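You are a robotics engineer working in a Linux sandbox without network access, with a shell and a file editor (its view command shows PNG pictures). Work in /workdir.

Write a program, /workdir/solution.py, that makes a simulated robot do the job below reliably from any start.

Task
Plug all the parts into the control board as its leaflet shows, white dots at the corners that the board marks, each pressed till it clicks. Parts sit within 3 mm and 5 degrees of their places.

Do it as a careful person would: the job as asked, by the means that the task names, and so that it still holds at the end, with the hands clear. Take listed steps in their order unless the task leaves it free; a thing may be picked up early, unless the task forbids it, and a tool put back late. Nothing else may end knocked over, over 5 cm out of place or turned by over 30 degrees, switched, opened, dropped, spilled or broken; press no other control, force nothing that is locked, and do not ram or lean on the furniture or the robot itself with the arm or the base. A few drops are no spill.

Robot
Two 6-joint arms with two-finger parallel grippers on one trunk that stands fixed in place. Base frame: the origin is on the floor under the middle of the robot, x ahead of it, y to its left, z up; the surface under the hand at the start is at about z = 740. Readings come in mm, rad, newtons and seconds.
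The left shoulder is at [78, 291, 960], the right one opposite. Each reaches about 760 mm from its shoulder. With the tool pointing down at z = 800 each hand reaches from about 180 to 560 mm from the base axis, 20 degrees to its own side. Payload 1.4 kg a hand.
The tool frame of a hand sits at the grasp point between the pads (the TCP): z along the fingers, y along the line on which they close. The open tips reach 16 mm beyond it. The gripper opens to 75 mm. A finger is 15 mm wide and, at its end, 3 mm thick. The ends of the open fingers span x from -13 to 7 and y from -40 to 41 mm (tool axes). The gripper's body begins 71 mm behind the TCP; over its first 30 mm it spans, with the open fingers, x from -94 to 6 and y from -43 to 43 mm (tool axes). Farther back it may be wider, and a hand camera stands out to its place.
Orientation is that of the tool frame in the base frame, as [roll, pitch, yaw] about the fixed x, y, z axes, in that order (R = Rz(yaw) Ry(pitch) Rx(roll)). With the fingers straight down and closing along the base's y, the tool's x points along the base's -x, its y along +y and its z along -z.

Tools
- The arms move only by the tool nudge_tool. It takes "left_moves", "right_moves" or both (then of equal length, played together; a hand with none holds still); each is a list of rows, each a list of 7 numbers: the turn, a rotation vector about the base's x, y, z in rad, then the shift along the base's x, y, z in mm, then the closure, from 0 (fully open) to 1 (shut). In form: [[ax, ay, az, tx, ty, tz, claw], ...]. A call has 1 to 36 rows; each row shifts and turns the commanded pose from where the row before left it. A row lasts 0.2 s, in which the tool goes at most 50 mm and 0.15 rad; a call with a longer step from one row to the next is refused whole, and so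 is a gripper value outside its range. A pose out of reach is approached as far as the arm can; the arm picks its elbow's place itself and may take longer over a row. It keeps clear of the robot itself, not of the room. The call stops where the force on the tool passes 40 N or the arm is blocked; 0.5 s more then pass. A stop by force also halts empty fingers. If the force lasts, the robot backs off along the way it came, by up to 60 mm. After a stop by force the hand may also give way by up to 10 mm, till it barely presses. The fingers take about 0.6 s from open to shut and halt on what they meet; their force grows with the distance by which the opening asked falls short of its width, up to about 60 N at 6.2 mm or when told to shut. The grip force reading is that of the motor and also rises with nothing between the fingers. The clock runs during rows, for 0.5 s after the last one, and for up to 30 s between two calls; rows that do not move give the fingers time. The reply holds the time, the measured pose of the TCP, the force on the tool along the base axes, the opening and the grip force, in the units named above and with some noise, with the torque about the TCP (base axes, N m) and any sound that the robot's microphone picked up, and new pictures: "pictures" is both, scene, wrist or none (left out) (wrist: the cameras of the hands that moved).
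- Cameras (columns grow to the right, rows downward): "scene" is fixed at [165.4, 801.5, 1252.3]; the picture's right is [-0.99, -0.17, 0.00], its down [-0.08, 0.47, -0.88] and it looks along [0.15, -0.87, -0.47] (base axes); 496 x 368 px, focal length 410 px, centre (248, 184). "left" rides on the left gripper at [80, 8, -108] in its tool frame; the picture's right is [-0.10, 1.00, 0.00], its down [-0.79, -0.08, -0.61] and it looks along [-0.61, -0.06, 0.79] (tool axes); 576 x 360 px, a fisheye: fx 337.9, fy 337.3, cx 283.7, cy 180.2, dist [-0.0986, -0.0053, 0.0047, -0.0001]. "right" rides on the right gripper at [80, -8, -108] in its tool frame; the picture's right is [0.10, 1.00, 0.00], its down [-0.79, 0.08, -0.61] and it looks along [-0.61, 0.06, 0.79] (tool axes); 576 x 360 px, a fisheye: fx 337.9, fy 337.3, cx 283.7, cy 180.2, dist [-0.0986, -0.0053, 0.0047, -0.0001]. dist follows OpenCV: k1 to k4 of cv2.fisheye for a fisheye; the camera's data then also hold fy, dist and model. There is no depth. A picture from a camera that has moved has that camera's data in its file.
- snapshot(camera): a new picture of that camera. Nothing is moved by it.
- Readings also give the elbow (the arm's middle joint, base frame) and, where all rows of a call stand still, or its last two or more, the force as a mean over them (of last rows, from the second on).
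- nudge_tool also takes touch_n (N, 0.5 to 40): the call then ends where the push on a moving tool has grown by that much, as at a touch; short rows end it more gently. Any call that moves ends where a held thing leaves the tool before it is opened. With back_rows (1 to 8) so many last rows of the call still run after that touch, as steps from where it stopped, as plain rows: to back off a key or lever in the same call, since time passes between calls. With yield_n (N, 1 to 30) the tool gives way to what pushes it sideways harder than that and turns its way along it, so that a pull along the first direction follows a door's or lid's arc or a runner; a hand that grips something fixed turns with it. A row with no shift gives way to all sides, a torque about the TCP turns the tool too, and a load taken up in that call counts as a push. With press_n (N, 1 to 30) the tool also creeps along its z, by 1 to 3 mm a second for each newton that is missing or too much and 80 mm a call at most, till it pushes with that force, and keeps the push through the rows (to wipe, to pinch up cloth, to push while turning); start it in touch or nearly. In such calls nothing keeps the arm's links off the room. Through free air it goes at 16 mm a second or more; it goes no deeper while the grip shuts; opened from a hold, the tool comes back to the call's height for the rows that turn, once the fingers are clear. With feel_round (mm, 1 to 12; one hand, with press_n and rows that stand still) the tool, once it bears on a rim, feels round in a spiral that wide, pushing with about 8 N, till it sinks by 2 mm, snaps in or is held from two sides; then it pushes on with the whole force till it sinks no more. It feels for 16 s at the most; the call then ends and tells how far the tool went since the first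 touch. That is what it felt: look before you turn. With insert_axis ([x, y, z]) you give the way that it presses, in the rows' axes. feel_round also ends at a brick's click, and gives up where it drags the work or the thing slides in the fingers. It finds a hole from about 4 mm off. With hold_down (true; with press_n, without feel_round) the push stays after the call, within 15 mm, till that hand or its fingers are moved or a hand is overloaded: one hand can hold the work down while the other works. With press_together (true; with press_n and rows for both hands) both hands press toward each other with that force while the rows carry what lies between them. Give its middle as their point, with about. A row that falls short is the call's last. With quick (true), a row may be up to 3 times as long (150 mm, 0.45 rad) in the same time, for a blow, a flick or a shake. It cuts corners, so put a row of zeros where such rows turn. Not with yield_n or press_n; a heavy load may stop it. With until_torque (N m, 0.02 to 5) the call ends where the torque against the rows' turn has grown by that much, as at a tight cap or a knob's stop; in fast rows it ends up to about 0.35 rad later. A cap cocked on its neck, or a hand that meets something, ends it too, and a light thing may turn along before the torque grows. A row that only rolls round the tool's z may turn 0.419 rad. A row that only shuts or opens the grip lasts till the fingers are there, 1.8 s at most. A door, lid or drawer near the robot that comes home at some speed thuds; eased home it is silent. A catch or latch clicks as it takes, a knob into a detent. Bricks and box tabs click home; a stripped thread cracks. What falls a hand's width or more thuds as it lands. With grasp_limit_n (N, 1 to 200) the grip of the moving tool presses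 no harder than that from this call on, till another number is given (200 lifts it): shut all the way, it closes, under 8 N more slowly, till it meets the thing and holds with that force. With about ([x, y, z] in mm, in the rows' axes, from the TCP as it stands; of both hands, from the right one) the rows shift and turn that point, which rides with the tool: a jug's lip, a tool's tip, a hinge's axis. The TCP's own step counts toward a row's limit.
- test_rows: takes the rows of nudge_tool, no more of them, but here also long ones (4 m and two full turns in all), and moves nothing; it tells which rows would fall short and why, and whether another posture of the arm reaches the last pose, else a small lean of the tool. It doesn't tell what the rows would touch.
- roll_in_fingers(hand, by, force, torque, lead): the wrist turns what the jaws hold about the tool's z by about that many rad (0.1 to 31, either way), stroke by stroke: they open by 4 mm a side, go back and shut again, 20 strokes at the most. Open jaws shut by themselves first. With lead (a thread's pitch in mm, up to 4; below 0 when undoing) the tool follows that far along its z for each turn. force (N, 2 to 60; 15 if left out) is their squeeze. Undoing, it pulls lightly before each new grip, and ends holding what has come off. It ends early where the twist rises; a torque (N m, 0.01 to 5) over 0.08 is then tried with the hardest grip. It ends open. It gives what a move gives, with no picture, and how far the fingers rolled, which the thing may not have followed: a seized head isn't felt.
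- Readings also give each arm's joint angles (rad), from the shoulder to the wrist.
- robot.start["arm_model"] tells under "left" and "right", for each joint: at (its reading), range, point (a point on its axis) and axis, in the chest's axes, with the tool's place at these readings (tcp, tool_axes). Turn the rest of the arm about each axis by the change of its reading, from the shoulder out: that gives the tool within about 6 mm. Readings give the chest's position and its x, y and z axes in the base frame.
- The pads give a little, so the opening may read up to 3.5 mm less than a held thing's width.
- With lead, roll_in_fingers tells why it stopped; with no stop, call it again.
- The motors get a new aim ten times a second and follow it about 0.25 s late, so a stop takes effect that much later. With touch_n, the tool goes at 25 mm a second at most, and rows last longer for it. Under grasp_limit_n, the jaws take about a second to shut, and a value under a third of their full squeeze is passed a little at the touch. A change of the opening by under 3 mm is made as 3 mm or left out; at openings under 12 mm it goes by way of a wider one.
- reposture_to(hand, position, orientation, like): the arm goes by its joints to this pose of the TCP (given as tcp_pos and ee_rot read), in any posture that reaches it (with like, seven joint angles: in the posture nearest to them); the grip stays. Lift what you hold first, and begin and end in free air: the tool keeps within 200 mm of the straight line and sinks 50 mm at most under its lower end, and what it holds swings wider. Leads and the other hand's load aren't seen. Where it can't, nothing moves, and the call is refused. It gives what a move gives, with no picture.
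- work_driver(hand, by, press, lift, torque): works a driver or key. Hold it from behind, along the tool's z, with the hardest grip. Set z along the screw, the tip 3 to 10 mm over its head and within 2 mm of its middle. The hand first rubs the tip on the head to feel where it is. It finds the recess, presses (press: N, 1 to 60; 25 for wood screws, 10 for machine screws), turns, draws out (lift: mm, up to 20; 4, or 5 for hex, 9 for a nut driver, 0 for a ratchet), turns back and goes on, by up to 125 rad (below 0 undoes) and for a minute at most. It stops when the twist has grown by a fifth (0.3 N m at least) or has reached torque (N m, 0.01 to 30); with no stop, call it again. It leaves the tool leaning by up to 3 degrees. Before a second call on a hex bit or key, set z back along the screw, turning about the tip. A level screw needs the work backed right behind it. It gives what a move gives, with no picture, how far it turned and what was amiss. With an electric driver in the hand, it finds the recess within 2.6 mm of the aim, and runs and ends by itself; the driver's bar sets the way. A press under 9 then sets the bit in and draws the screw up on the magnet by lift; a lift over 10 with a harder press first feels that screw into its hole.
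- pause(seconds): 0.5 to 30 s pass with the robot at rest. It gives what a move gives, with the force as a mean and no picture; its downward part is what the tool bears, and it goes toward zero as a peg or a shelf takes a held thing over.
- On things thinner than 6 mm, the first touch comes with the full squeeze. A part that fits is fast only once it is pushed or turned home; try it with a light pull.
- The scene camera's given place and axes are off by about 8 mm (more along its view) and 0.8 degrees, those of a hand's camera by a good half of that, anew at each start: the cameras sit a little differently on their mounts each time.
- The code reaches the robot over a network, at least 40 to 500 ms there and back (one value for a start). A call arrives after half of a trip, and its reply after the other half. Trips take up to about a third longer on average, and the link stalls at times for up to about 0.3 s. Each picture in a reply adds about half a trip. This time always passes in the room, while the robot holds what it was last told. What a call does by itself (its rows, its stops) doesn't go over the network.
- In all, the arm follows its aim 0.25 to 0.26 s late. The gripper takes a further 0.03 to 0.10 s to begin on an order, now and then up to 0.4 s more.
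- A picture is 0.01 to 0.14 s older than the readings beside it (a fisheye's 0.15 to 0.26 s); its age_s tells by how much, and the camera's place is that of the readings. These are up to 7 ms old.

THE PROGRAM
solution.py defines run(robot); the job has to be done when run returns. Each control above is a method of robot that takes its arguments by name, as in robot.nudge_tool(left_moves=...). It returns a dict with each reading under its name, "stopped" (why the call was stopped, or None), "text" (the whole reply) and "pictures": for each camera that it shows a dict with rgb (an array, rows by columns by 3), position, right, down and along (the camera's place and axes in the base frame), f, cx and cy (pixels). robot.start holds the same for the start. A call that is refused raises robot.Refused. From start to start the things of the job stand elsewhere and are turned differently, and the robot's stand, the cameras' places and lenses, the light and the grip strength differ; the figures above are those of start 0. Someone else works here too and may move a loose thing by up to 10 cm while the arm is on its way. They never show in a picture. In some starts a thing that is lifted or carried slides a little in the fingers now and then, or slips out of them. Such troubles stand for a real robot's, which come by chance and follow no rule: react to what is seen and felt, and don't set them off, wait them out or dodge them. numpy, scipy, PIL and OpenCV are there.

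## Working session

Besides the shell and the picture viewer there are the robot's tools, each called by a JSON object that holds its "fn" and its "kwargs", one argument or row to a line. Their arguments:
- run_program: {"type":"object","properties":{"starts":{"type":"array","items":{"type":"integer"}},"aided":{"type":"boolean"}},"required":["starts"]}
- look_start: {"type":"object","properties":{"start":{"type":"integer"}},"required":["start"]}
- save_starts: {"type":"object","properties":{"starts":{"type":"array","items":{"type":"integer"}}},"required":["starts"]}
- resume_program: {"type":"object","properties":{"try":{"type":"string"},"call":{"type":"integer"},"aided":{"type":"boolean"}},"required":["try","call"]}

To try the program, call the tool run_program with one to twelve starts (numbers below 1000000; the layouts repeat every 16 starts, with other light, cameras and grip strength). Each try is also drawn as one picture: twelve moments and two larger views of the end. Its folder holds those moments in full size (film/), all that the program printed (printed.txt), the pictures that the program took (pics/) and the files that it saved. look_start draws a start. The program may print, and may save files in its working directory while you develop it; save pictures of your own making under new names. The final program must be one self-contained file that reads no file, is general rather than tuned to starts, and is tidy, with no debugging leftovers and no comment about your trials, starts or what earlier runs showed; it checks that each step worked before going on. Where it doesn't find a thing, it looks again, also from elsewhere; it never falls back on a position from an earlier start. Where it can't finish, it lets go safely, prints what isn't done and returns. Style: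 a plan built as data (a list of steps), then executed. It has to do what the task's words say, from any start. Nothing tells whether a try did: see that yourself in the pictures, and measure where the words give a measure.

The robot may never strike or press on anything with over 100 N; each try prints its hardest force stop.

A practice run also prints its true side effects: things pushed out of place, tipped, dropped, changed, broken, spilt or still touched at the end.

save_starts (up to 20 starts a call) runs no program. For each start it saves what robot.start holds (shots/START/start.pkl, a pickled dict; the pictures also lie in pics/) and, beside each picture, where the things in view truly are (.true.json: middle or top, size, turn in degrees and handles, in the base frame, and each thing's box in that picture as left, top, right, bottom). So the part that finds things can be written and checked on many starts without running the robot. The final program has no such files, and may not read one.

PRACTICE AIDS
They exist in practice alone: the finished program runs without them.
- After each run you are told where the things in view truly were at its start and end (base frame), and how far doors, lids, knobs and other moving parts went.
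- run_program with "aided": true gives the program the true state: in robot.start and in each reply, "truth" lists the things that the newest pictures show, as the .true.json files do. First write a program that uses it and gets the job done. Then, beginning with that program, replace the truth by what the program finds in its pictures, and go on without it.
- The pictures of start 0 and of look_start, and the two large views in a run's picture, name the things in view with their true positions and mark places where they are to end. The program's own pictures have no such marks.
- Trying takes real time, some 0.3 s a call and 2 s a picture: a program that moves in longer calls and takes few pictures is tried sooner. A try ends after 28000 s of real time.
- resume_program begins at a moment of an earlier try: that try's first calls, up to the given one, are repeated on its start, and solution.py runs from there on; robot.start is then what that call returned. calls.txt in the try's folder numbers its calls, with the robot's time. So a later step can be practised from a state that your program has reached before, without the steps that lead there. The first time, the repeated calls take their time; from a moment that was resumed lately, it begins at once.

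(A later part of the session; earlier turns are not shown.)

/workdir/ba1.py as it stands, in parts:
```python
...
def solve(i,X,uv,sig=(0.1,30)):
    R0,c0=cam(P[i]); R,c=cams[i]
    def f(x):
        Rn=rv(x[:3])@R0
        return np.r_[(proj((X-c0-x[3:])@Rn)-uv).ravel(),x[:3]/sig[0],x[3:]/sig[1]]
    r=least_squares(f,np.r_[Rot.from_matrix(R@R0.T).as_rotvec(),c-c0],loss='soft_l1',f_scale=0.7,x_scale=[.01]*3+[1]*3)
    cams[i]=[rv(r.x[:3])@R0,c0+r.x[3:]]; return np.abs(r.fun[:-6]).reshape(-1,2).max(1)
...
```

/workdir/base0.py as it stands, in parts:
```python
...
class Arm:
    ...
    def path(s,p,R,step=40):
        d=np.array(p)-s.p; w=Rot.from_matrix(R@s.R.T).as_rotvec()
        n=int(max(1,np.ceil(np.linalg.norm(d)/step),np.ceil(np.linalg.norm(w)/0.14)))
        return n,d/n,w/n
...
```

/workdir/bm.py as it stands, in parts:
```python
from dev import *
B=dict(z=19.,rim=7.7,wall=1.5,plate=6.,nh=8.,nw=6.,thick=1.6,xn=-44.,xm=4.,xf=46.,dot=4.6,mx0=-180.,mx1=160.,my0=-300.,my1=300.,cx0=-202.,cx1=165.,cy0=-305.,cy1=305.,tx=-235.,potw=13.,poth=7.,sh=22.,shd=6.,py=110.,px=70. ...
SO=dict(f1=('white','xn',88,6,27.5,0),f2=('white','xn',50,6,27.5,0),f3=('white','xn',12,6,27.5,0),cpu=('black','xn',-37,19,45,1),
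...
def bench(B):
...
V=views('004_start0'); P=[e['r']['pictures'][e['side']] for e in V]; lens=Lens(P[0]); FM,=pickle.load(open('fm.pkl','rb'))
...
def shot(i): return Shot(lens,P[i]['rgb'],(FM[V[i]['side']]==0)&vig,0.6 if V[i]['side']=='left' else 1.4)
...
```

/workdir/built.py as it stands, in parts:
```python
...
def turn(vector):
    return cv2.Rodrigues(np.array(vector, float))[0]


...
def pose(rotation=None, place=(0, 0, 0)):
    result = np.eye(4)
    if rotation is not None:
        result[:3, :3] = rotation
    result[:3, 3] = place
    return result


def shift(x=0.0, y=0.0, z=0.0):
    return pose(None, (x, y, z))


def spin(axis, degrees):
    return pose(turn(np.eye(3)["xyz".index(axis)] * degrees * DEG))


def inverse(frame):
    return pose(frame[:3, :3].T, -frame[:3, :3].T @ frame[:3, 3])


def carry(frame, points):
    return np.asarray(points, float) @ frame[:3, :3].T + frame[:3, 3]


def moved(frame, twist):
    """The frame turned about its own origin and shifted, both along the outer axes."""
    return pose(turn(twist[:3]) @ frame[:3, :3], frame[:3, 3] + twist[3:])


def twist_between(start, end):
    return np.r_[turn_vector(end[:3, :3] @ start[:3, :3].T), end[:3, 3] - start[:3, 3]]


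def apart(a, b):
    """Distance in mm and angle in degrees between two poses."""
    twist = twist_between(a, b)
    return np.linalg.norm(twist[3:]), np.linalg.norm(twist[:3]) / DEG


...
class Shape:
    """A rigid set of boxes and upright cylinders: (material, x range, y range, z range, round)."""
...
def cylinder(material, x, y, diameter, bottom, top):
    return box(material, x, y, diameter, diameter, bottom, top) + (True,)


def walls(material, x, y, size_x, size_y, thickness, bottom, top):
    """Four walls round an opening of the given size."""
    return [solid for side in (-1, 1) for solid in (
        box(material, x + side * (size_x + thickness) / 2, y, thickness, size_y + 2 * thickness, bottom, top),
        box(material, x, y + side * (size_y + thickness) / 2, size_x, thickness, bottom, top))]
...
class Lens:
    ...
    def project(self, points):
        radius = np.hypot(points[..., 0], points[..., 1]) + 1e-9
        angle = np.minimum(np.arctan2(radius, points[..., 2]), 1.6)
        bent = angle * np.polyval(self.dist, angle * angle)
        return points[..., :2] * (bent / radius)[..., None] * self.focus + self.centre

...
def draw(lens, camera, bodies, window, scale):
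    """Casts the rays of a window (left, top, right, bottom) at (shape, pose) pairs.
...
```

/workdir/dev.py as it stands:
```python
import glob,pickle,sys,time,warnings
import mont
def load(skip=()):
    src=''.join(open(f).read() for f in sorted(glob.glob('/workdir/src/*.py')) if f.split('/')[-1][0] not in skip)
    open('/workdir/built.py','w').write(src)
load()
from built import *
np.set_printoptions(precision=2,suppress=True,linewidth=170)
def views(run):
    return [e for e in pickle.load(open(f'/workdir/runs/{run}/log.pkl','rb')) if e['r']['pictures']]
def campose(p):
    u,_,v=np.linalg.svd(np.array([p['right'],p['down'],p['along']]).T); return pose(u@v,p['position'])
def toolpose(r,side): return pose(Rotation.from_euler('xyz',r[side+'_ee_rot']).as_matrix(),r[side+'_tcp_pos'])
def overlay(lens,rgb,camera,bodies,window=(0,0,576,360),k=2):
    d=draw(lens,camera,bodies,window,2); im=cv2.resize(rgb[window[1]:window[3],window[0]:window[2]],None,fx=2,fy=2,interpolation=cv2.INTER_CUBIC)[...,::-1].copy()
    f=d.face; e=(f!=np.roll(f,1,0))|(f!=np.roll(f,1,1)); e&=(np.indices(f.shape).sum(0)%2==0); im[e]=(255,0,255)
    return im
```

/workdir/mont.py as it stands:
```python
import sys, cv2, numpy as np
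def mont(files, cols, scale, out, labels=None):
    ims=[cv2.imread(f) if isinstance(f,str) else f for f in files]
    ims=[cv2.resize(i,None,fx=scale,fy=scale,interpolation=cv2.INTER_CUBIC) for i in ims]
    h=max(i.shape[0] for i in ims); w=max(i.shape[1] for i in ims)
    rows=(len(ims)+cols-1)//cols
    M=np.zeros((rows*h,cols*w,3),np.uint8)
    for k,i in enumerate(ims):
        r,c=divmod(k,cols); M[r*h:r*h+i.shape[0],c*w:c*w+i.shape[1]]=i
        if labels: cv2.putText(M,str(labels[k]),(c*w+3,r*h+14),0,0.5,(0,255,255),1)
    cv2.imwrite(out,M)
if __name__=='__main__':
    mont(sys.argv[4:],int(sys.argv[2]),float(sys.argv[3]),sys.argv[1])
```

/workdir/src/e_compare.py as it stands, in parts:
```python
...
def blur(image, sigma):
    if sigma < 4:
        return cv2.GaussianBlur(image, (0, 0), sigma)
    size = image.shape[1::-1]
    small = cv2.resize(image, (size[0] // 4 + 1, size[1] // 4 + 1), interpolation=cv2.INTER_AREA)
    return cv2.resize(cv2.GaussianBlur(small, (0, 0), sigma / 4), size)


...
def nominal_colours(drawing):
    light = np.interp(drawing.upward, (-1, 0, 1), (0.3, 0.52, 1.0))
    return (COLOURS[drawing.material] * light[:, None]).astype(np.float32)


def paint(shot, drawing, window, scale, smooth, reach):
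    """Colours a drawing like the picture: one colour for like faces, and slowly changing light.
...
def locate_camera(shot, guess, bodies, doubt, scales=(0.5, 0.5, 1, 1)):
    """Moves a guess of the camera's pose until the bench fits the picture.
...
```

View /workdir/v/a.png

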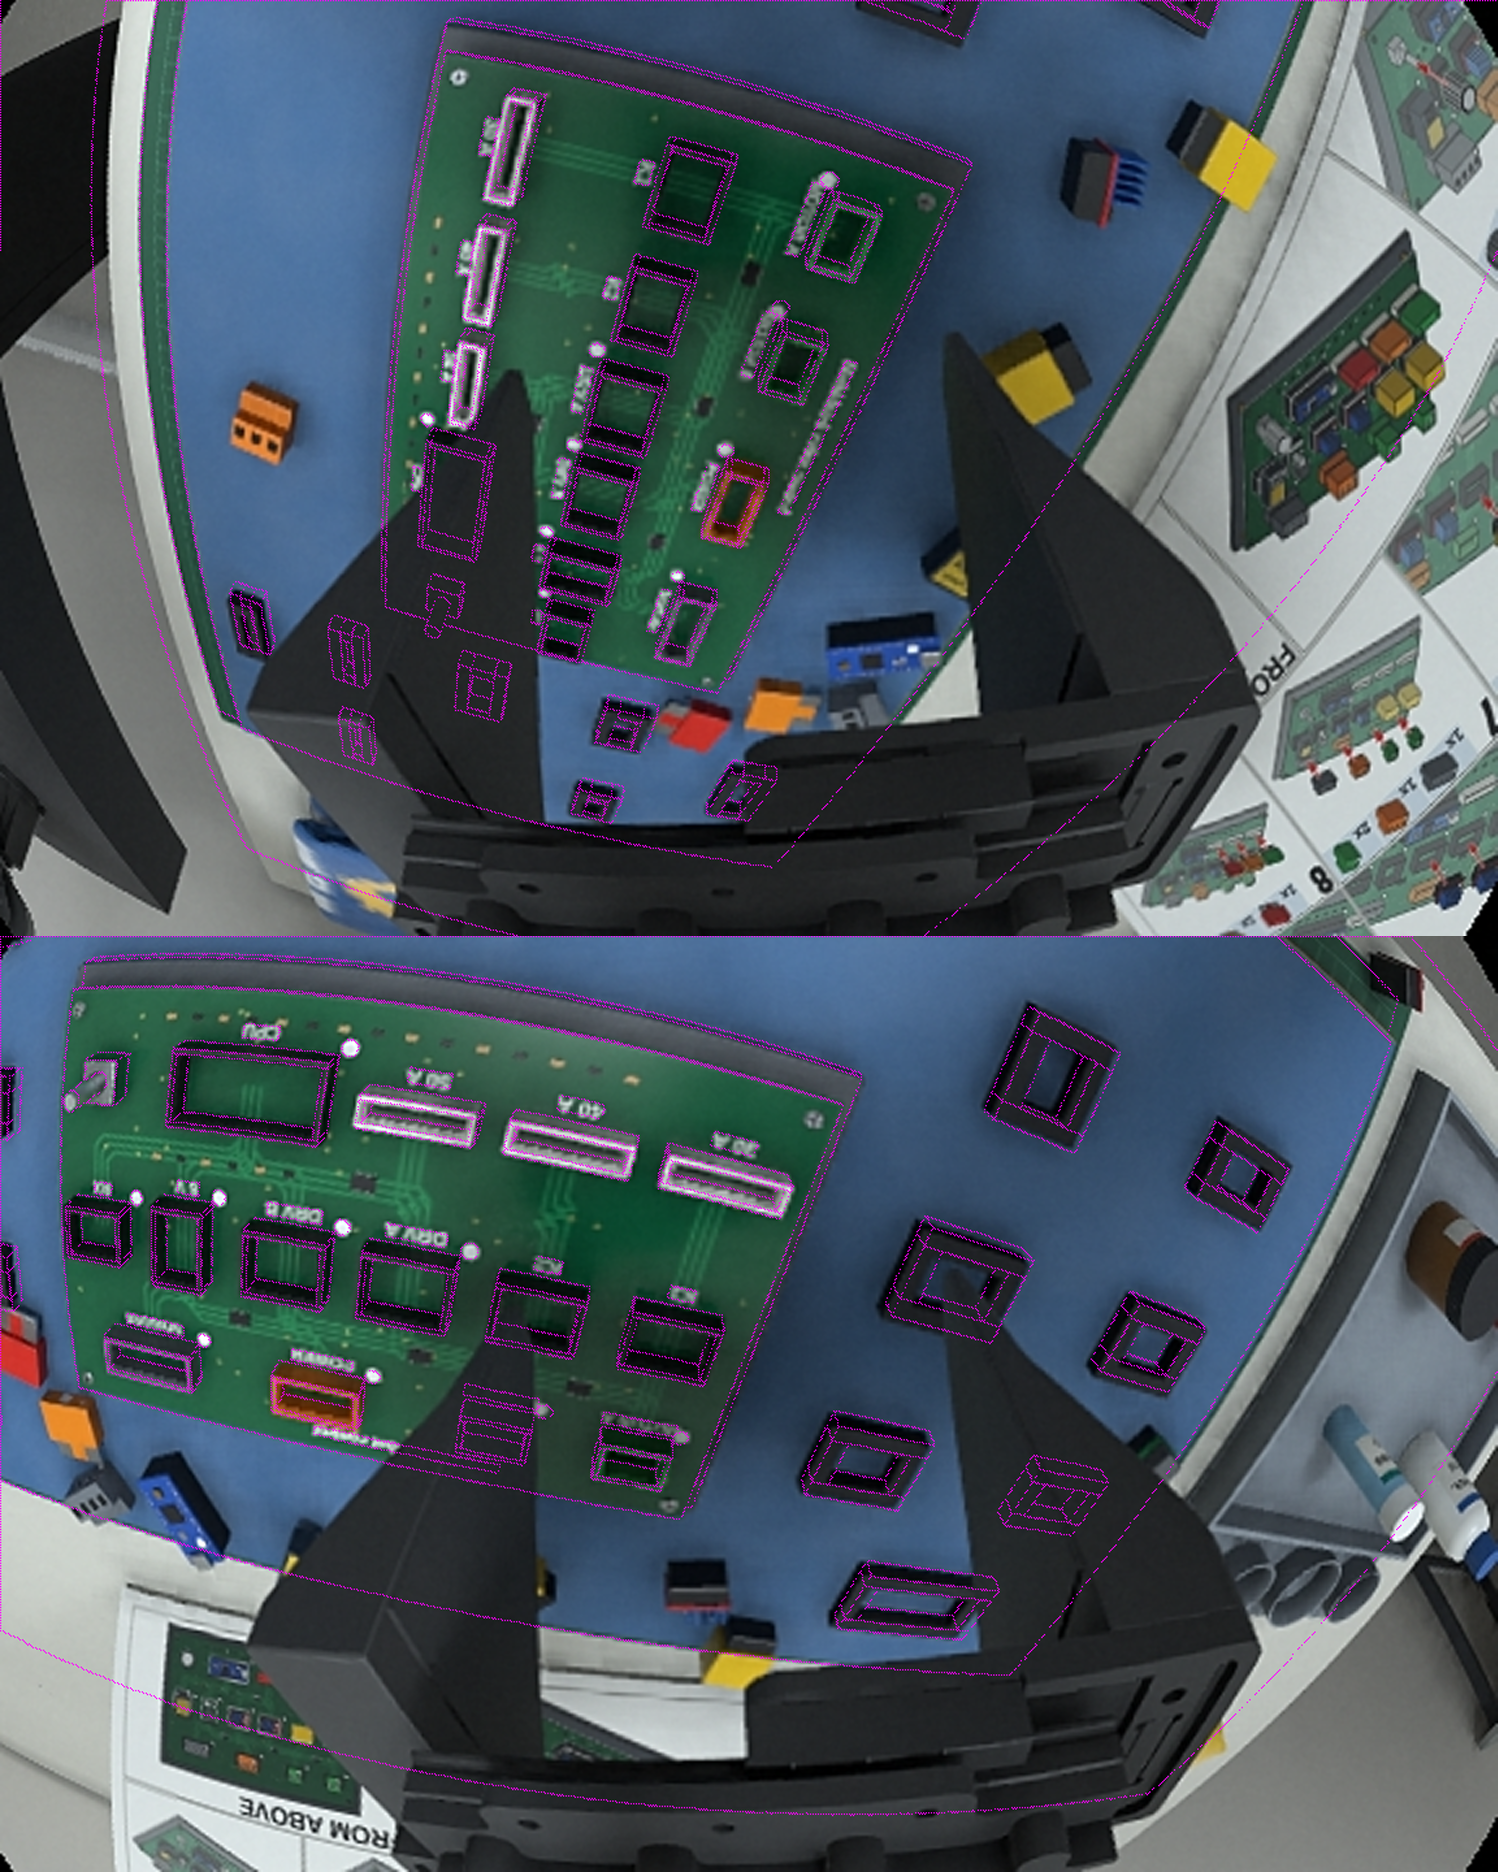

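```bash
cd /workdir; cat >> src/e_compare.py <<'E'


def tones(image):
    """Greenness, blueness and darkness: what tells the board, the mat and the holders apart."""
    red, green, blue = cv2.split(np.log(image + 15))
    return cv2.merge([2 * (green - red), 2 * (blue - green), np.clip(4.3 - np.maximum(green, blue), 0, 0.5) * 2])


def search_camera(shot, guess, bodies, reach):
    """Locates a camera whose guess may be off by some degrees, and by reach mm along the table."""
    cell = 5
    floor = np.stack([*np.mgrid[-260:240:cell, -400:400:cell], np.full((100, 160), 10)], -1)

    def from_above(image, camera):
        pixels = shot.lens.project(carry(inverse(camera), floor)).astype(np.float32)
        return cv2.remap(image, pixels, None, cv2.INTER_LINEAR)

    above = shift(z=700) @ spin("x", 180) @ spin("z", 90)
    drawing = draw(shot.lens, above, bodies, shot.whole, 1)
    plan = blur(from_above(tones(nominal_colours(drawing)[drawing.face]), above), 1)
    margin = int(reach / cell)
    plan = cv2.copyMakeBorder(plan - blur(plan, 12), *[margin] * 4, cv2.BORDER_CONSTANT)
    seen, guesses = cv2.merge([tones(blur(shot.image, 2)), shot.clear]), []
    for roll, pitch, yaw in itertools.product((-4, 0, 4), repeat=3):
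        camera = moved(guess, np.r_[roll, pitch, yaw, 0, 0, 0] * DEG)
        view = from_above(seen, camera)
        weight = view[..., 3:] * (np.linalg.norm(floor - camera[:3, 3], axis=-1) < 2.5 * camera[2, 3])[..., None]
        weight, view = np.repeat(weight, 3, 2), view[..., :3]
        view = (view - blur(view * weight, 12) / (blur(weight, 12) + 1e-3)) * weight
        scores = cv2.matchTemplate(plan, view, cv2.TM_CCORR)
        scores /= np.sqrt(cv2.matchTemplate(plan ** 2, weight, cv2.TM_CCORR).clip(0) * (view ** 2).sum()) + 10
        _, score, _, (column, row) = cv2.minMaxLoc(scores)
        guesses.append((score, shift((row - margin) * cell, (column - margin) * cell) @ camera))
    guesses.sort(key=lambda entry: -entry[0])
    rough = [locate_camera(shot, camera, bodies, (6, 30), (0.25,) * 5 + (0.5,) * 3) for _, camera in guesses[:4]]
    return locate_camera(shot, max(rough, key=lambda fit: fit[2])[0], bodies, (3, 10), (0.5, 0.5, 0.5, 1, 1, 1))
E
sed -i 's/tx=-235./tx=-220./' bm.py
cat > reg.py <<'E'
from bm import *
bod=[(bench(B),np.eye(4))]; out=[]; t=time.time()
for i in range(len(V)):
    g=shift(-415,-30,-748)@campose(P[i]); c,H,a=search_camera(shot(i),g,bod,80)
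    out.append((c,H,a)); print(i,V[i]['side'][0],round(a,2),np.round(apart(g,c),1),end=' | ' if i%5<4 else '\n')
print(time.time()-t); pickle.dump(out,open('reg.pkl','wb'))
E
python3 reg.py
```

```text
0 l 0.62 [8.4 4. ] | 1 l 0.7 [14.2  4.4] | 2 l 0.69 [11.8  4.3] | 3 l 0.73 [13.4  4.4] | 4 l 0.67 [14.9  4. ]
5 l 0.63 [15.9  3.9] | 6 l 0.7 [12.8  4.3] | 7 l 0.73 [15.7  4.3] | 8 l 0.57 [18.7  5.1] | 9 l 0.72 [13.3  3.9]
10 l 0.73 [16.   4.1] | 11 l 0.68 [14.9  4.5] | 12 l 0.66 [11.5  4.2] | 13 l 0.72 [15.9  4.3] | 14 l 0.67 [9.3 4.3]
15 l 0.71 [16.6  4.1] | 16 l 0.66 [10.3  4. ] | 17 l 0.65 [13.3  3.8] | 18 l 0.73 [13.3  4.3] | 19 l 0.68 [12.6  4.1]
20 l 0.69 [16.   4.4] | 21 l 0.69 [13.6  4. ] | 22 l 0.75 [13.6  4.4] | 23 l 0.66 [11.3  4.4] | 24 l 0.69 [17.2  4.6]
25 l 0.65 [11.4  4.1] | 26 l 0.61 [14.6  5.1] | 27 l 0.61 [12.5  4.6] | 28 l 0.54 [13.5  4.1] | 29 l 0.63 [16.4  4.4]
30 l 0.68 [14.2  5.1] | 31 l 0.65 [10.4  4.7] | 32 l 0.57 [8.9 2.6] | 33 l 0.65 [11.6  4.7] | 34 l 0.47 [10.5  5.3]
35 l 0.66 [13.1  4.3] | 36 l 0.54 [16.5  6. ] | 37 l 0.68 [16.1  4.4] | 38 l 0.47 [11.9  4.9] | 39 l 0.6 [13.8  3.3]
40 l 0.56 [11.   3.4] | 41 l 0.55 [10.  3.] | 42 l 0.5 [11.6  4.8] | 43 l 0.55 [9.4 3.1] | 44 l 0.6 [13.2  3.5]
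45 l 0.58 [14.   3.6] | 46 l 0.52 [15.4  4.5] | 47 l 0.4 [23.8 10.1] | 48 l 0.44 [22.6  4.8] | 49 r 0.75 [15.8  5.1]
50 r 0.74 [24.6  5.9] | 51 r 0.73 [22.4  5.9] | 52 r 0.66 [23.6  6.3] | 53 r 0.73 [12.5  5.4] | 54 r 0.64 [20.8  5.7]
55 r 0.71 [11.6  5.3] | 56 r 0.74 [21.7  4.4] | 57 r 0.74 [19.   5.4] | 58 r 0.71 [19.7  4.5] | 59 r 0.69 [13.8  5.4]
60 r 0.73 [20.4  5.1] | 61 r 0.73 [24.3  6. ] | 62 r 0.72 [20.   4.8] | 63 r 0.73 [21.7  5.6] | 64 r 0.76 [13.   5.5]
65 r 0.68 [17.7  5.6] | 66 r 0.75 [17.2  5.6] | 67 r 0.77 [19.7  6.1] | 68 r 0.76 [21.5  5.5] | 69 r 0.74 [27.7  6.2]
70 r 0.71 [14.3  5.4] | 71 r 0.77 [18.4  5.6] | 72 r 0.73 [21.1  5.3] | 73 r 0.74 [14.4  5.2] | 74 r 0.64 [21.8  5.8]
75 r 0.67 [13.9  4.2] | 76 r 0.64 [11.5  5.6] | 77 r 0.68 [11.3  6.2] | 78 r 0.68 [15.7  6.3] | 79 r 0.67 [19.   7.1]
80 r 0.75 [18.4  6.3] | 81 r 0.66 [12.5  5.5] | 82 r 0.62 [18.1  4.9] | 83 r 0.68 [21.3  6.9] | 84 r 0.69 [20.  6.]
85 r 0.68 [9.2 5.6] | 86 r 0.62 [17.6  5.6] | 87 r 0.6 [24.4  6.9] | 88 r 0.7 [14.   5.6] | 89 r 0.69 [13.2  5.7]
90 r 0.64 [32.8  9.5] | 91 r 0.69 [16.7  5.8] | 92 r 0.68 [13.3  5.9] | 93 r 0.66 [11.   4.9] | 94 r 0.64 [20.1  7.4]
95 r 0.73 [16.9  6.1] | 96 r 0.63 [6.5 5.1] | 97 r 0.63 [7.8 5.4] | 98 r 0.61 [23.1  7.6] | 102.88006258010864
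```

```bash
cd /workdir; cat > fitlib.py <<'E'
from dev import *
def keyed(d,bodies):
    return (d.body*64+d.material)*3+np.arange(len(d.body))%3
def colour_table(shot,d,win,sc,smooth,reach):
    image,model,trust=paint(shot,d,win,sc,smooth,reach)
    k=keyed(d,None); tab=np.zeros((64*3*40,3),np.float32); tab[k]=nominal_colours(d)
    sig=np.hypot(smooth,shot.softness*sc); g=k[d.face].ravel()
    for it in range(4):
        m=blur(tab[k][d.face],sig); w=cv2.merge([trust+1e-4]*3); gain=blur(image*w,reach*2)/blur(m*w,reach*2)
        a,b=(np.stack([np.bincount(g,l.ravel(),len(tab)) for l in cv2.split(blur(s*w,sig))],1) for s in (model,m*gain))
        tab*=((a+100)/(b+100)).astype(np.float32)
    m=blur(tab[k][d.face],sig); gain=blur(model*w,reach)/blur(m*w,reach)
    return image,model,trust,tab,gain,sig
def system(shot,camera,make,par,names,twists,win,sc,step=0.5,smooth=1.0,reach=8):
    """make(par,twist)->(camera,bodies). returns H,g over names+twists"""
    cam0,b0=make(par,np.zeros(6)); d=draw(shot.lens,cam0,b0,win,sc)
    image,model,trust,tab,gain,sig=colour_table(shot,d,win,sc,smooth,reach)
    sw=np.sqrt(trust)[...,None]; cols=[]
    def pic(cam,b,w):
        dd=draw(shot.lens,cam,b,w,sc); c=tab[keyed(dd,b)]; z=c.sum(1)==0; c[z]=nominal_colours(dd)[z]
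        return blur(c[dd.face],sig)
    from scipy import sparse
    N=image.size; idx=np.arange(N).reshape(image.shape)
    def col(a,b,w,h):
        dlt=(pic(*a,w)-pic(*b,w))/(2*h); sl=np.s_[int((w[1]-win[1])*sc):int((w[3]-win[1])*sc),int((w[0]-win[0])*sc):int((w[2]-win[0])*sc)]
        v=dlt*gain[sl]*sw[sl]; m=np.abs(v*h)>0.05
        return sparse.csc_matrix((v[m],idx[sl][m],[0,m.sum()]),shape=(N,1))
    for n in names:
        a=make({**par,n:par[n]+step},np.zeros(6)); b=make({**par,n:par[n]-step},np.zeros(6)); pts=[]
        for (s1,f1),(s2,f2) in zip(a[1],b[1]):
            if s1 is s2 and (f1==f2).all(): continue
            ch=(np.abs(carry(f1,s1.lattice)-carry(f2,s2.lattice)).max((1,2))>1e-6); pts.append(carry(inverse(cam0)@f1,s1.lattice[ch]).reshape(-1,3))
        pts=np.concatenate(pts) if pts else np.zeros((0,3))
        if len(pts):
            uv=shot.lens.project(pts); lo=np.clip(uv.min(0)-8,win[:2],win[2:]).astype(int); hi=np.clip(uv.max(0)+9,win[:2],win[2:]).astype(int)
        if not len(pts) or (hi-lo).min()<4: cols.append(sparse.csc_matrix((N,1))); continue
        cols.append(col(a,b,(*lo,*hi),step))
    for t in twists:
        cols.append(col(make(par,np.array(t)),make(par,-np.array(t)),win,1))
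    J=sparse.hstack(cols).tocsc(); r=((image-model)*sw).ravel()
    return (J.T@J).toarray()/3000/sc**2,J.T@r/3000/sc**2
def schur(H,g,n):
    W=H[:n,n:]@np.linalg.inv(H[n:,n:]+1e-3*np.eye(len(H)-n)); return H[:n,:n]-W@H[n:,:n],g[:n]-W@g[n:]
E
cat > bm2.py <<'E'
from bm import *
from fitlib import *
import os
from multiprocessing import Pool
cv2.setNumThreads(1)
R=pickle.load(open('reg.pkl','rb')); cams=[r[0] for r in R]
if os.path.exists('bm2.pkl'): B,cams=pickle.load(open('bm2.pkl','rb'))
names=[n for n in B if n not in('py',)]
def job(a):
    i,B,c=a; s=shot(i); c,_,ag=locate_camera(s,c,[(bench(B),np.eye(4))],(3,10),(1,1,1))
    if ag<0.52: return c,0,0
    mk=lambda par,t:(moved(c,t),[(bench(par),np.eye(4))])
    H,g=system(s,c,mk,B,names,np.diag([.002]*3+[.5]*3),s.whole,1,0.5,0.8)
    return (c,*schur(H,g,len(names)))
for it in range(4):
    I=list(range(it%2,99,2)) if it<2 else list(range(99))
    with Pool(2) as p: out=p.map(job,[(i,B,cams[i]) for i in I])
    for i,o in zip(I,out): cams[i]=o[0]
    H=sum(o[1] for o in out)+np.eye(len(names))*0.5; g=sum(o[2] for o in out)
    dx=np.clip(np.linalg.solve(H,g)*1.4,-3,3)
    for n,v in zip(names,dx): B[n]+=v
    print(it,np.abs(dx).mean(),flush=True); pickle.dump((B,cams),open('bm2.pkl','wb'))
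print({k:round(float(v),1) for k,v in B.items()})
E
time OMP_NUM_THREADS=1 OPENBLAS_NUM_THREADS=1 python3 bm2.py
```

```text
multiprocessing.pool.RemoteTraceback: 
"""
Traceback (most recent call last):
  File "/workdir/bm2.py", line 13, in job
    H,g=system(s,c,mk,B,names,np.diag([.002]*3+[.5]*3),s.whole,1,0.5,0.8)
        ~~~~~~^^^^^^^^^^^^^^^^^^^^^^^^^^^^^^^^^^^^^^^^^^^^^^^^^^^^^^^^^^^
  File "/workdir/fitlib.py", line 17, in system
    image,model,trust,tab,gain,sig=colour_table(shot,d,win,sc,smooth,reach)
                                   ~~~~~~~~~~~~^^^^^^^^^^^^^^^^^^^^^^^^^^^^
  File "/workdir/fitlib.py", line 10, in colour_table
    a,b=(np.stack([np.bincount(g,l.ravel(),len(tab)) for l in cv2.split(blur(s*w,sig))],1) for s in (model,m*gain))
    ^^^
  File "/workdir/fitlib.py", line 10, in <genexpr>
    a,b=(np.stack([np.bincount(g,l.ravel(),len(tab)) for l in cv2.split(blur(s*w,sig))],1) for s in (model,m*gain))
                   ~~~~~~~~~~~^^^^^^^^^^^^^^^^^^^^^^
ValueError: 'list' argument must have no negative elements
"""

The above exception was the direct cause of the following exception:

Traceback (most recent call last):
  File "/workdir/bm2.py", line 17, in <module>
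    with Pool(2) as p: out=p.map(job,[(i,B,cams[i]) for i in I])
                           ~~~~~^^^^^^^^^^^^^^^^^^^^^^^^^^^^^^^^
ValueError: 'list' argument must have no negative elements

real	0m2.218s
user	0m3.298s
sys	0m0.503s
```

```bash
cd /workdir; sed -i 's/return (d.body\*64+d.material)/return ((d.body+1)*64+d.material)/' fitlib.py; time OMP_NUM_THREADS=1 OPENBLAS_NUM_THREADS=1 python3 bm2.py
```

```text
0 0.47696204996910546
1 0.3099912372960841
2 0.2391639171955125
3 0.18764510462697678
{'z': 17.6, 'rim': 8.0, 'wall': 2.0, 'plate': 7.7, 'nh': 7.8, 'nw': 7.0, 'thick': 6.7, 'xn': -44.0, 'xm': 4.0, 'xf': 46.0, 'dot': 5.0, 'mx0': -178.9, 'mx1': 159.3, 'my0': -297.0, 'my1': 300.6, 'cx0': -200.7, 'cx1': 169.0, 'cy0': -308.2, 'cy1': 307.9, 'tx': -215.6, 'potw': 12.7, 'poth': 6.9, 'sh': 22.1, 'shd': 5.7, 'py': 110.0, 'px': 70.1, 'f1y': 88.3, 'f1a': 4.7, 'f1b': 26.8, 'f2y': 50.1, 'f2a': 4.7, 'f2b': 26.6, 'f3y': 12.0, 'f3a': 4.7, 'f3b': 26.4, 'cpuy': -36.0, 'cpua': 18.2, 'cpub': 44.0, 'k1y': 88.2, 'k1a': 13.2, 'k1b': 20.4, 'k2y': 52.1, 'k2a': 13.2, 'k2b': 20.5, 'd1y': 16.1, 'd1a': 16.2, 'd1b': 22.4, 'd2y': -19.9, 'd2a': 16.2, 'd2b': 22.2, 'regy': -55.9, 'rega': 21.0, 'regb': 15.1, 'rxy': -89.8, 'rxa': 13.2, 'rxb': 21.1, 't1y': 88.3, 't1a': 9.5, 't1b': 17.1, 't2y': 46.1, 't2a': 9.6, 't2b': 17.1, 't3y': -7.9, 't3a': 9.6, 't3b': 24.4, 't4y': -69.9, 't4a': 9.5, 't4b': 32.1, 't1dx': 37.5, 't1dy': 100.9, 't2dx': 37.6, 't2dy': 58.8, 't3dx': 37.7, 't3dy': 8.6, 't4dx': 37.7, 't4dy': -49.7, 'd1dx': -7.8, 'd1dy': 31.5, 'd2dx': -7.8, 'd2dy': -4.4, 'regdx': -10.3, 'regdy': -44.0, 'rxdx': -6.3, 'rxdy': -75.0, 'cpudx': -56.9, 'cpudy': -9.6, 'poty': -87.9, 'n0x': 110.1, 'n0y': 216.1, 'n0a': 18.2, 'n0b': 44.6, 'n1x': 45.0, 'n1y': 165.7, 'n1a': 15.3, 'n1b': 21.6, 'n2x': 44.9, 'n2y': 246.2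, 'n2a': 13.4, 'n2b': 21.3, 'n3x': -25.2, 'n3y': 165.6, 'n3a': 16.4, 'n3b': 22.5, 'n4x': -25.4, 'n4y': 246.2, 'n4a': 16.4, 'n4b': 22.5, 'n5x': -95.4, 'n5y': 165.5, 'n5a': 20.6, 'n5b': 13.4, 'n6x': -95.7, 'n6y': 246.1, 'n6a': 13.5, 'n6b': 20.4, 'n7x': 109.6, 'n7y': -209.1, 'n7a': 8.8, 'n7b': 31.5, 'n8x': 40.1, 'n8y': -169.4, 'n8a': 9.1, 'n8b': 16.4, 'n9x': 40.1, 'n9y': -248.8, 'n9a': 9.0, 'n9b': 16.2, 'n10x': -27.6, 'n10y': -169.5, 'n10a': 9.3, 'n10b': 23.8, 'n11x': -94.4, 'n11y': -174.6, 'n11a': 4.3, 'n11b': 26.3, 'n12x': -94.5, 'n12y': -254.1, 'n12a': 4.3, 'n12b': 26.6, 'n13x': -150.1, 'n13y': -174.6, 'n13a': 4.7, 'n13b': 27.0}
real	5m47.418s
user	10m36.258s
sys	0m11.463s
```

```bash
cd /workdir; cat > src/c_model.py <<'E'


PALETTE = dict(void=(120, 120, 120), table=(200, 203, 200), cutting=(45, 90, 75), mat=(72, 110, 160),
               wood=(170, 130, 80), plate=(85, 88, 92), pcb=(44, 104, 70), black=(40, 41, 44),
               white=(225, 228, 230), print=(130, 165, 150), green=(60, 150, 75), orange=(225, 130, 45),
               grey=(110, 115, 125), metal=(150, 150, 152), yellow=(215, 180, 35), red=(205, 50, 50),
               blue=(35, 60, 150))
MATERIALS = list(PALETTE)
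COLOURS = np.array(list(PALETTE.values()), float)

# ---------------------------------------------------------------- the bench

TABLE, BOARD_TOP, RIM = -8.0, 17.6, 8.0
MAT = (-179.5, 159.5), (-299, 300)
Socket = namedtuple("Socket", "x y size_x size_y material dotted print_width")
SOCKETS = {
    "CPU": Socket(-44, -36, 18.2, 44.2, "black", True, 11),
    "DRV A": Socket(4, 16, 16.2, 22.3, "black", True, 17),
    "DRV B": Socket(4, -20, 16.2, 22.3, "black", True, 17),
    "5 V": Socket(4, -56, 21.1, 15.1, "black", True, 8),
    "RX": Socket(4, -90, 13.2, 21.1, "black", True, 7.5),
    "K1": Socket(4, 88, 13.2, 20.4, "black", False, 7),
    "K2": Socket(4, 52, 13.2, 20.4, "black", False, 7),
    "SENSORS": Socket(46, -70, 9.5, 32.1, "grey", True, 24),
    "POWER": Socket(46, -8, 9.5, 24.4, "orange", True, 20),
    "MOTOR B": Socket(46, 46, 9.5, 17.0, "green", True, 22),
    "MOTOR A": Socket(46, 88, 9.5, 17.0, "green", True, 22),
    "50 A": Socket(-44, 12, 4.7, 26.6, "white", False, 11),
    "40 A": Socket(-44, 50, 4.7, 26.6, "white", False, 11),
    "30 A": Socket(-44, 88, 4.7, 26.6, "white", False, 11),
}
SHAFT = (-44, -88)
HOLDERS = [(110, 216, 18.2, 44.6), (45, 165.7, 15.3, 21.6), (45, 246, 13.4, 21.3), (-25.2, 165.7, 16.4, 22.5),
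           (-25.2, 246, 16.4, 22.5), (-95.3, 165.7, 20.6, 13.4), (-95.3, 246, 13.5, 20.4),
           (110, -209.3, 9, 31.5), (40, -169.6, 9, 16.3), (40, -249.3, 9, 16.3), (-27.6, -169.6, 9, 23.8),
           (-94.6, -174.7, 4.5, 26.6), (-94.6, -254.4, 4.5, 26.6), (-150, -174.7, 4.5, 26.6)]


def bench_solids():
    solids = [("table", (-215, 330), (-560, 560), (-38, TABLE - 1)),
              ("cutting", (-201, 169), (-308, 308), (TABLE - 1, TABLE + 1)),
              ("wood", *MAT, (TABLE + 1, -3)), ("mat", *MAT, (-3, 0)),
              box("plate", 0, 0, 152, 232, 0, 7.8), box("black", 0, 0, 132, 212, 7.8, BOARD_TOP - 2),
              box("pcb", 0, 0, 140, 220, BOARD_TOP - 2, BOARD_TOP),
              box("print", 63, 20, 3.5, 61, BOARD_TOP, BOARD_TOP + 0.05),
              box("metal", *SHAFT, 12.7, 12.7, BOARD_TOP, BOARD_TOP + 7),
              cylinder("metal", *SHAFT, 5.8, BOARD_TOP, BOARD_TOP + 22)]
    for s in SOCKETS.values():
        solids += walls(s.material, s.x, s.y, s.size_x, s.size_y, 2, BOARD_TOP, BOARD_TOP + RIM)
        solids.append(box("print", s.x - s.size_x / 2 - 5.7, s.y, 3.8, s.print_width, BOARD_TOP, BOARD_TOP + 0.05))
        if s.dotted:
            solids.append(cylinder("white", s.x - s.size_x / 2 - 3.7, s.y + s.size_y / 2 + 4.2, 5,
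                                   BOARD_TOP, BOARD_TOP + 0.1))
    for holder in HOLDERS:
        solids += walls("black", *holder, 7, 0, 7.9)
    return solids


BENCH = (Shape(bench_solids()), np.eye(4))
E
cat > src/f_kin.py <<'E'


# ---------------------------------------------------------------- the arm's joints

JOINT_LOW = np.array([-2.58, -1.53, 0.30, -1.53, -1.53, -2.05])
JOINT_HIGH = np.array([2.58, 2.05, 3.05, 1.53, 1.53, 2.05])
JOINT_AXES = np.array([(0, 0, 1), (0, 1, 0), (0, 1, 0), (0, 1, 0), (-1, 0, 0), (0, 0, 1)], float)
JOINT_STEPS = np.array([(0, 0, 0), (20, 0, 0), (0, 0, 264), (-60, 0, 245), (0, 0, 74), (0, 0, 0)], float)
WRIST_TO_TOOL = np.array([44, 0, 166.3])
SHOULDER = {"left": np.array([60, 300, 960.0]), "right": np.array([60, -300, 960.0])}
SIDE = {"left": 1, "right": -1}


def joints_for(side, tools):
    """Joint angles for tool poses in the base frame (one or a stack), elbow up; nan where out of reach."""
    axes = tools[..., :3, :3]
    x, y, z = np.moveaxis(tools[..., :3, 3] - axes @ WRIST_TO_TOOL - SHOULDER[side], -1, 0)
    swing = np.arctan2(y, x)
    cos, sin = np.cos(swing)[..., None], np.sin(swing)[..., None]
    outward = cos * axes[..., 0, :] + sin * axes[..., 1, :]
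    across = cos * axes[..., 1, :] - sin * axes[..., 0, :]
    pitch = np.arctan2(outward[..., 2], axes[..., 2, 2]) % (2 * np.pi)
    reach, height = np.hypot(x, y) - 20 - 74 * np.sin(pitch), z - 74 * np.cos(pitch)
    upper, fore = 264, np.hypot(60, 245)
    bend = (reach ** 2 + height ** 2 - upper ** 2 - fore ** 2) / (2 * upper * fore)
    bend = np.arccos(np.where(np.abs(bend) < 1, bend, np.nan))
    shoulder = np.arctan2(reach, height) - np.arctan2(fore * np.sin(bend), upper + fore * np.cos(bend))
    elbow = bend + np.arctan2(60, 245)
    return np.stack([swing, shoulder, elbow, pitch - shoulder - elbow, np.arcsin(across[..., 2].clip(-1, 1)),
                     np.arctan2(across[..., 0], across[..., 1])], -1)


def slack(side, tools):
    """How far the tightest joint is from its end, in rad; -1 where out of reach."""
    joints = joints_for(side, tools)
    return np.nan_to_num(np.minimum(joints - JOINT_LOW, JOINT_HIGH - joints).min(-1), nan=-1)


def chain(side, joints):
    """The frames of the six links and of the tool."""
    frames, frame = [], pose(None, SHOULDER[side])
    for step, axis, angle in zip(JOINT_STEPS, JOINT_AXES, joints):
        frame = frame @ pose(turn(axis * angle), step)
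        frames.append(frame)
    return frames + [frame @ pose(None, WRIST_TO_TOOL)]
E
cat > km.py <<'E'
from bm import *
_,cams=pickle.load(open('bm2.pkl','rb'))
import os
if not os.path.exists('cams.pkl'):
    out=[]
    for i in range(99):
        c=cams[i]
        if i==47: c=search_camera(shot(i),shift(-415,-30,-748)@campose(P[i]),[BENCH],80)[0]
        out.append(locate_camera(shot(i),c,[BENCH],(3,10),(.5,.5,1,1,1,1)))
    pickle.dump(out,open('cams.pkl','wb'))
F=pickle.load(open('cams.pkl','rb'))
MASS=[(1,1.4,(0,0,130)),(2,1.0,(-50,0,120)),(3,.45,(0,0,50)),(4,.4,(0,0,0)),(5,.9,(0,0,70))]
def torques(side,q):
    fr=chain(side,q); t=np.zeros(6)
    for k,m,c in MASS:
        p=carry(fr[k],c)
        for j in range(k+1): t[j]+=(fr[j][:3,:3]@JOINT_AXES[j])@np.cross(p-fr[j][:3,3],[0,0,-9.81e-3*m])
    return t
if __name__=='__main__':
  for side in('left','right'):
    I=[i for i in range(99) if V[i]['side']==side and F[i][2]>0.55]
    M=[inverse(toolpose(V[i]['r'],side))@campose(P[i]) for i in I]
    M=pose(Rotation.from_matrix([m[:3,:3] for m in M]).mean().as_matrix(),np.mean([m[:3,3] for m in M],0)); print(M)
    Q=np.array([joints_for(side,campose(P[i])@inverse(M)) for i in I]); QC=np.array([joints_for(side,pose(V[i]['cR'],V[i]['cp'])) for i in I])
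    QP=np.array([joints_for(side,pose(V[i-1]['cR'],V[i-1]['cp'])) for i in I])
    T=np.array([torques(side,q) for q in Q]); dirs=np.sign(QC-QP)
    print('cmd err deg, by dir',np.degrees(((QC-Q)*dirs)[1:].mean(0)),np.degrees(((QC-Q)*dirs)[1:].std(0)),'mean',np.degrees((QC-Q).mean(0)))
    for use in ('o','om','omc','omcb','omcd','omcg','omcs','omcgbsd','omcgbsdB'):
        def res(x):
            o,m,c,b,g,d,B_,s=x.reshape(8,6); out=[]
            for k,i in enumerate(I):
                q=Q[k]+DEG*(o+c*T[k]*('c'in use)+b*np.tanh(T[k]/0.05)*('b'in use)+g*Q[k]*('g'in use)+d*dirs[k]*('d'in use)+s*np.sin(2*Q[k])*('s' in use))
                cam=shift(-415,-30,-748)@pose(turn(B_[:3]*DEG*('B'in use)),B_[3:]*('B'in use))@chain(side,q)[-1]@M@pose(turn(m[:3]*DEG*('m'in use)),m[3:]*('m'in use))
                out.append(twist_between(cam,F[i][0])*([1/DEG*3]*3+[1]*3))
            return np.r_[np.ravel(out),x*0.1]
        r=least_squares(res,np.zeros(48),loss='soft_l1',f_scale=1.5); e=r.fun[:-48].reshape(-1,6)
        print(side,use,'rms deg',np.sqrt((e[:,:3]**2).mean(0))/3,'mm',np.sqrt((e[:,3:]**2).mean(0)))
        if use in('omc','omcgbsdB'): print(dict(zip('omcbgdBs',np.round(r.x.reshape(8,6),2).tolist())))
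E
python3 km.py
```

```text
[[  -0.1    -0.79   -0.61   80.39]
 [   1.     -0.08   -0.06    7.14]
 [   0.     -0.61    0.79 -106.66]
 [   0.      0.      0.      1.  ]]
cmd err deg, by dir [0.2  0.98 0.81 0.44 0.68 0.52] [0.37 0.72 0.94 0.89 0.21 0.27] mean [ 0.31  0.13 -0.72  0.65  0.01  0.11]
left o rms deg [0.47 0.46 0.27] mm [3.86 4.17 4.46]
left om rms deg [0.37 0.22 0.26] mm [2.27 2.98 2.59]
left omc rms deg [0.37 0.38 0.25] mm [1.91 2.88 1.22]
{'o': [-1.25, -5.28, 3.84, -4.21, 1.61, 0.87], 'm': [-0.85, 0.23, -0.52, 0.52, 1.52, -8.06], 'c': [-0.0, 0.22, -0.04, 0.49, 0.94, 0.0], 'b': [0.0, 0.0, 0.0, 0.0, 0.0, 0.0], 'g': [0.0, 0.0, 0.0, 0.0, 0.0, 0.0], 'd': [0.0, 0.0, 0.0, 0.0, 0.0, 0.0], 'B': [0.0, 0.0, 0.0, 0.0, 0.0, 0.0], 's': [0.0, 0.0, 0.0, 0.0, 0.0, 0.0]}
left omcb rms deg [0.37 0.38 0.25] mm [1.91 2.88 1.22]
left omcd rms deg [0.36 0.37 0.2 ] mm [1.75 2.89 1.08]
left omcg rms deg [0.35 0.33 0.38] mm [1.27 2.02 1.26]
left omcs rms deg [0.39 0.46 0.38] mm [1.27 2.01 1.24]
left omcgbsd rms deg [0.34 0.31 0.38] mm [1.17 1.85 1.19]
left omcgbsdB rms deg [0.15 0.16 0.17] mm [0.52 0.7  0.53]
{'o': [0.12, 0.7, -0.8, -4.44, 1.43, 1.36], 'm': [-0.78, 0.09, -0.54, 0.75, 1.85, -7.04], 'c': [0.0, -0.0, 0.13, 0.65, -0.01, 0.0], 'b': [-0.0, 0.7, -0.8, 0.02, 0.15, 0.0], 'g': [0.05, 0.23, 0.48, 0.59, -1.76, 0.07], 'd': [-0.12, -0.02, -0.02, -0.02, -0.12, -0.14], 'B': [-0.38, -1.13, -0.74, -0.79, -3.92, 7.84], 's': [-0.05, 0.15, 0.08, -0.01, 1.05, -0.07]}
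[[   0.1    -0.79   -0.61   79.8 ]
 [   1.      0.08    0.06   -8.24]
 [   0.     -0.61    0.79 -107.62]
 [   0.      0.      0.      1.  ]]
cmd err deg, by dir [0.21 1.13 0.6  0.54 0.49 0.62] [0.21 0.88 0.92 0.69 0.41 0.18] mean [-0.04 -0.24 -0.55  0.27  0.03  0.07]
numpy/linalg/_linalg.py:2431: RuntimeWarning: invalid value encountered in det
  r = _umath_linalg.det(a, signature=signature)
Traceback (most recent call last):
  File "/workdir/km.py", line 36, in <module>
    r=least_squares(res,np.zeros(48),loss='soft_l1',f_scale=1.5); e=r.fun[:-48].reshape(-1,6)
  File "/workdir/km.py", line 34, in res
    out.append(twist_between(cam,F[i][0])*([1/DEG*3]*3+[1]*3))
               ~~~~~~~~~~~~~^^^^^^^^^^^^^
  File "/workdir/built.py", line 58, in twist_between
    return np.r_[turn_vector(end[:3, :3] @ start[:3, :3].T), end[:3, 3] - start[:3, 3]]
                 ~~~~~~~~~~~^^^^^^^^^^^^^^^^^^^^^^^^^^^^^^^
  File "/workdir/built.py", line 25, in turn_vector
    return Rotation.from_matrix(rotation).as_rotvec()
           ~~~~~~~~~~~~~~~~~~~~^^^^^^^^^^
  File "scipy/spatial/transform/_rotation.pyx", line 1159, in scipy.spatial.transform._rotation.Rotation.from_matrix
numpy.linalg.LinAlgError: SVD did not converge
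```

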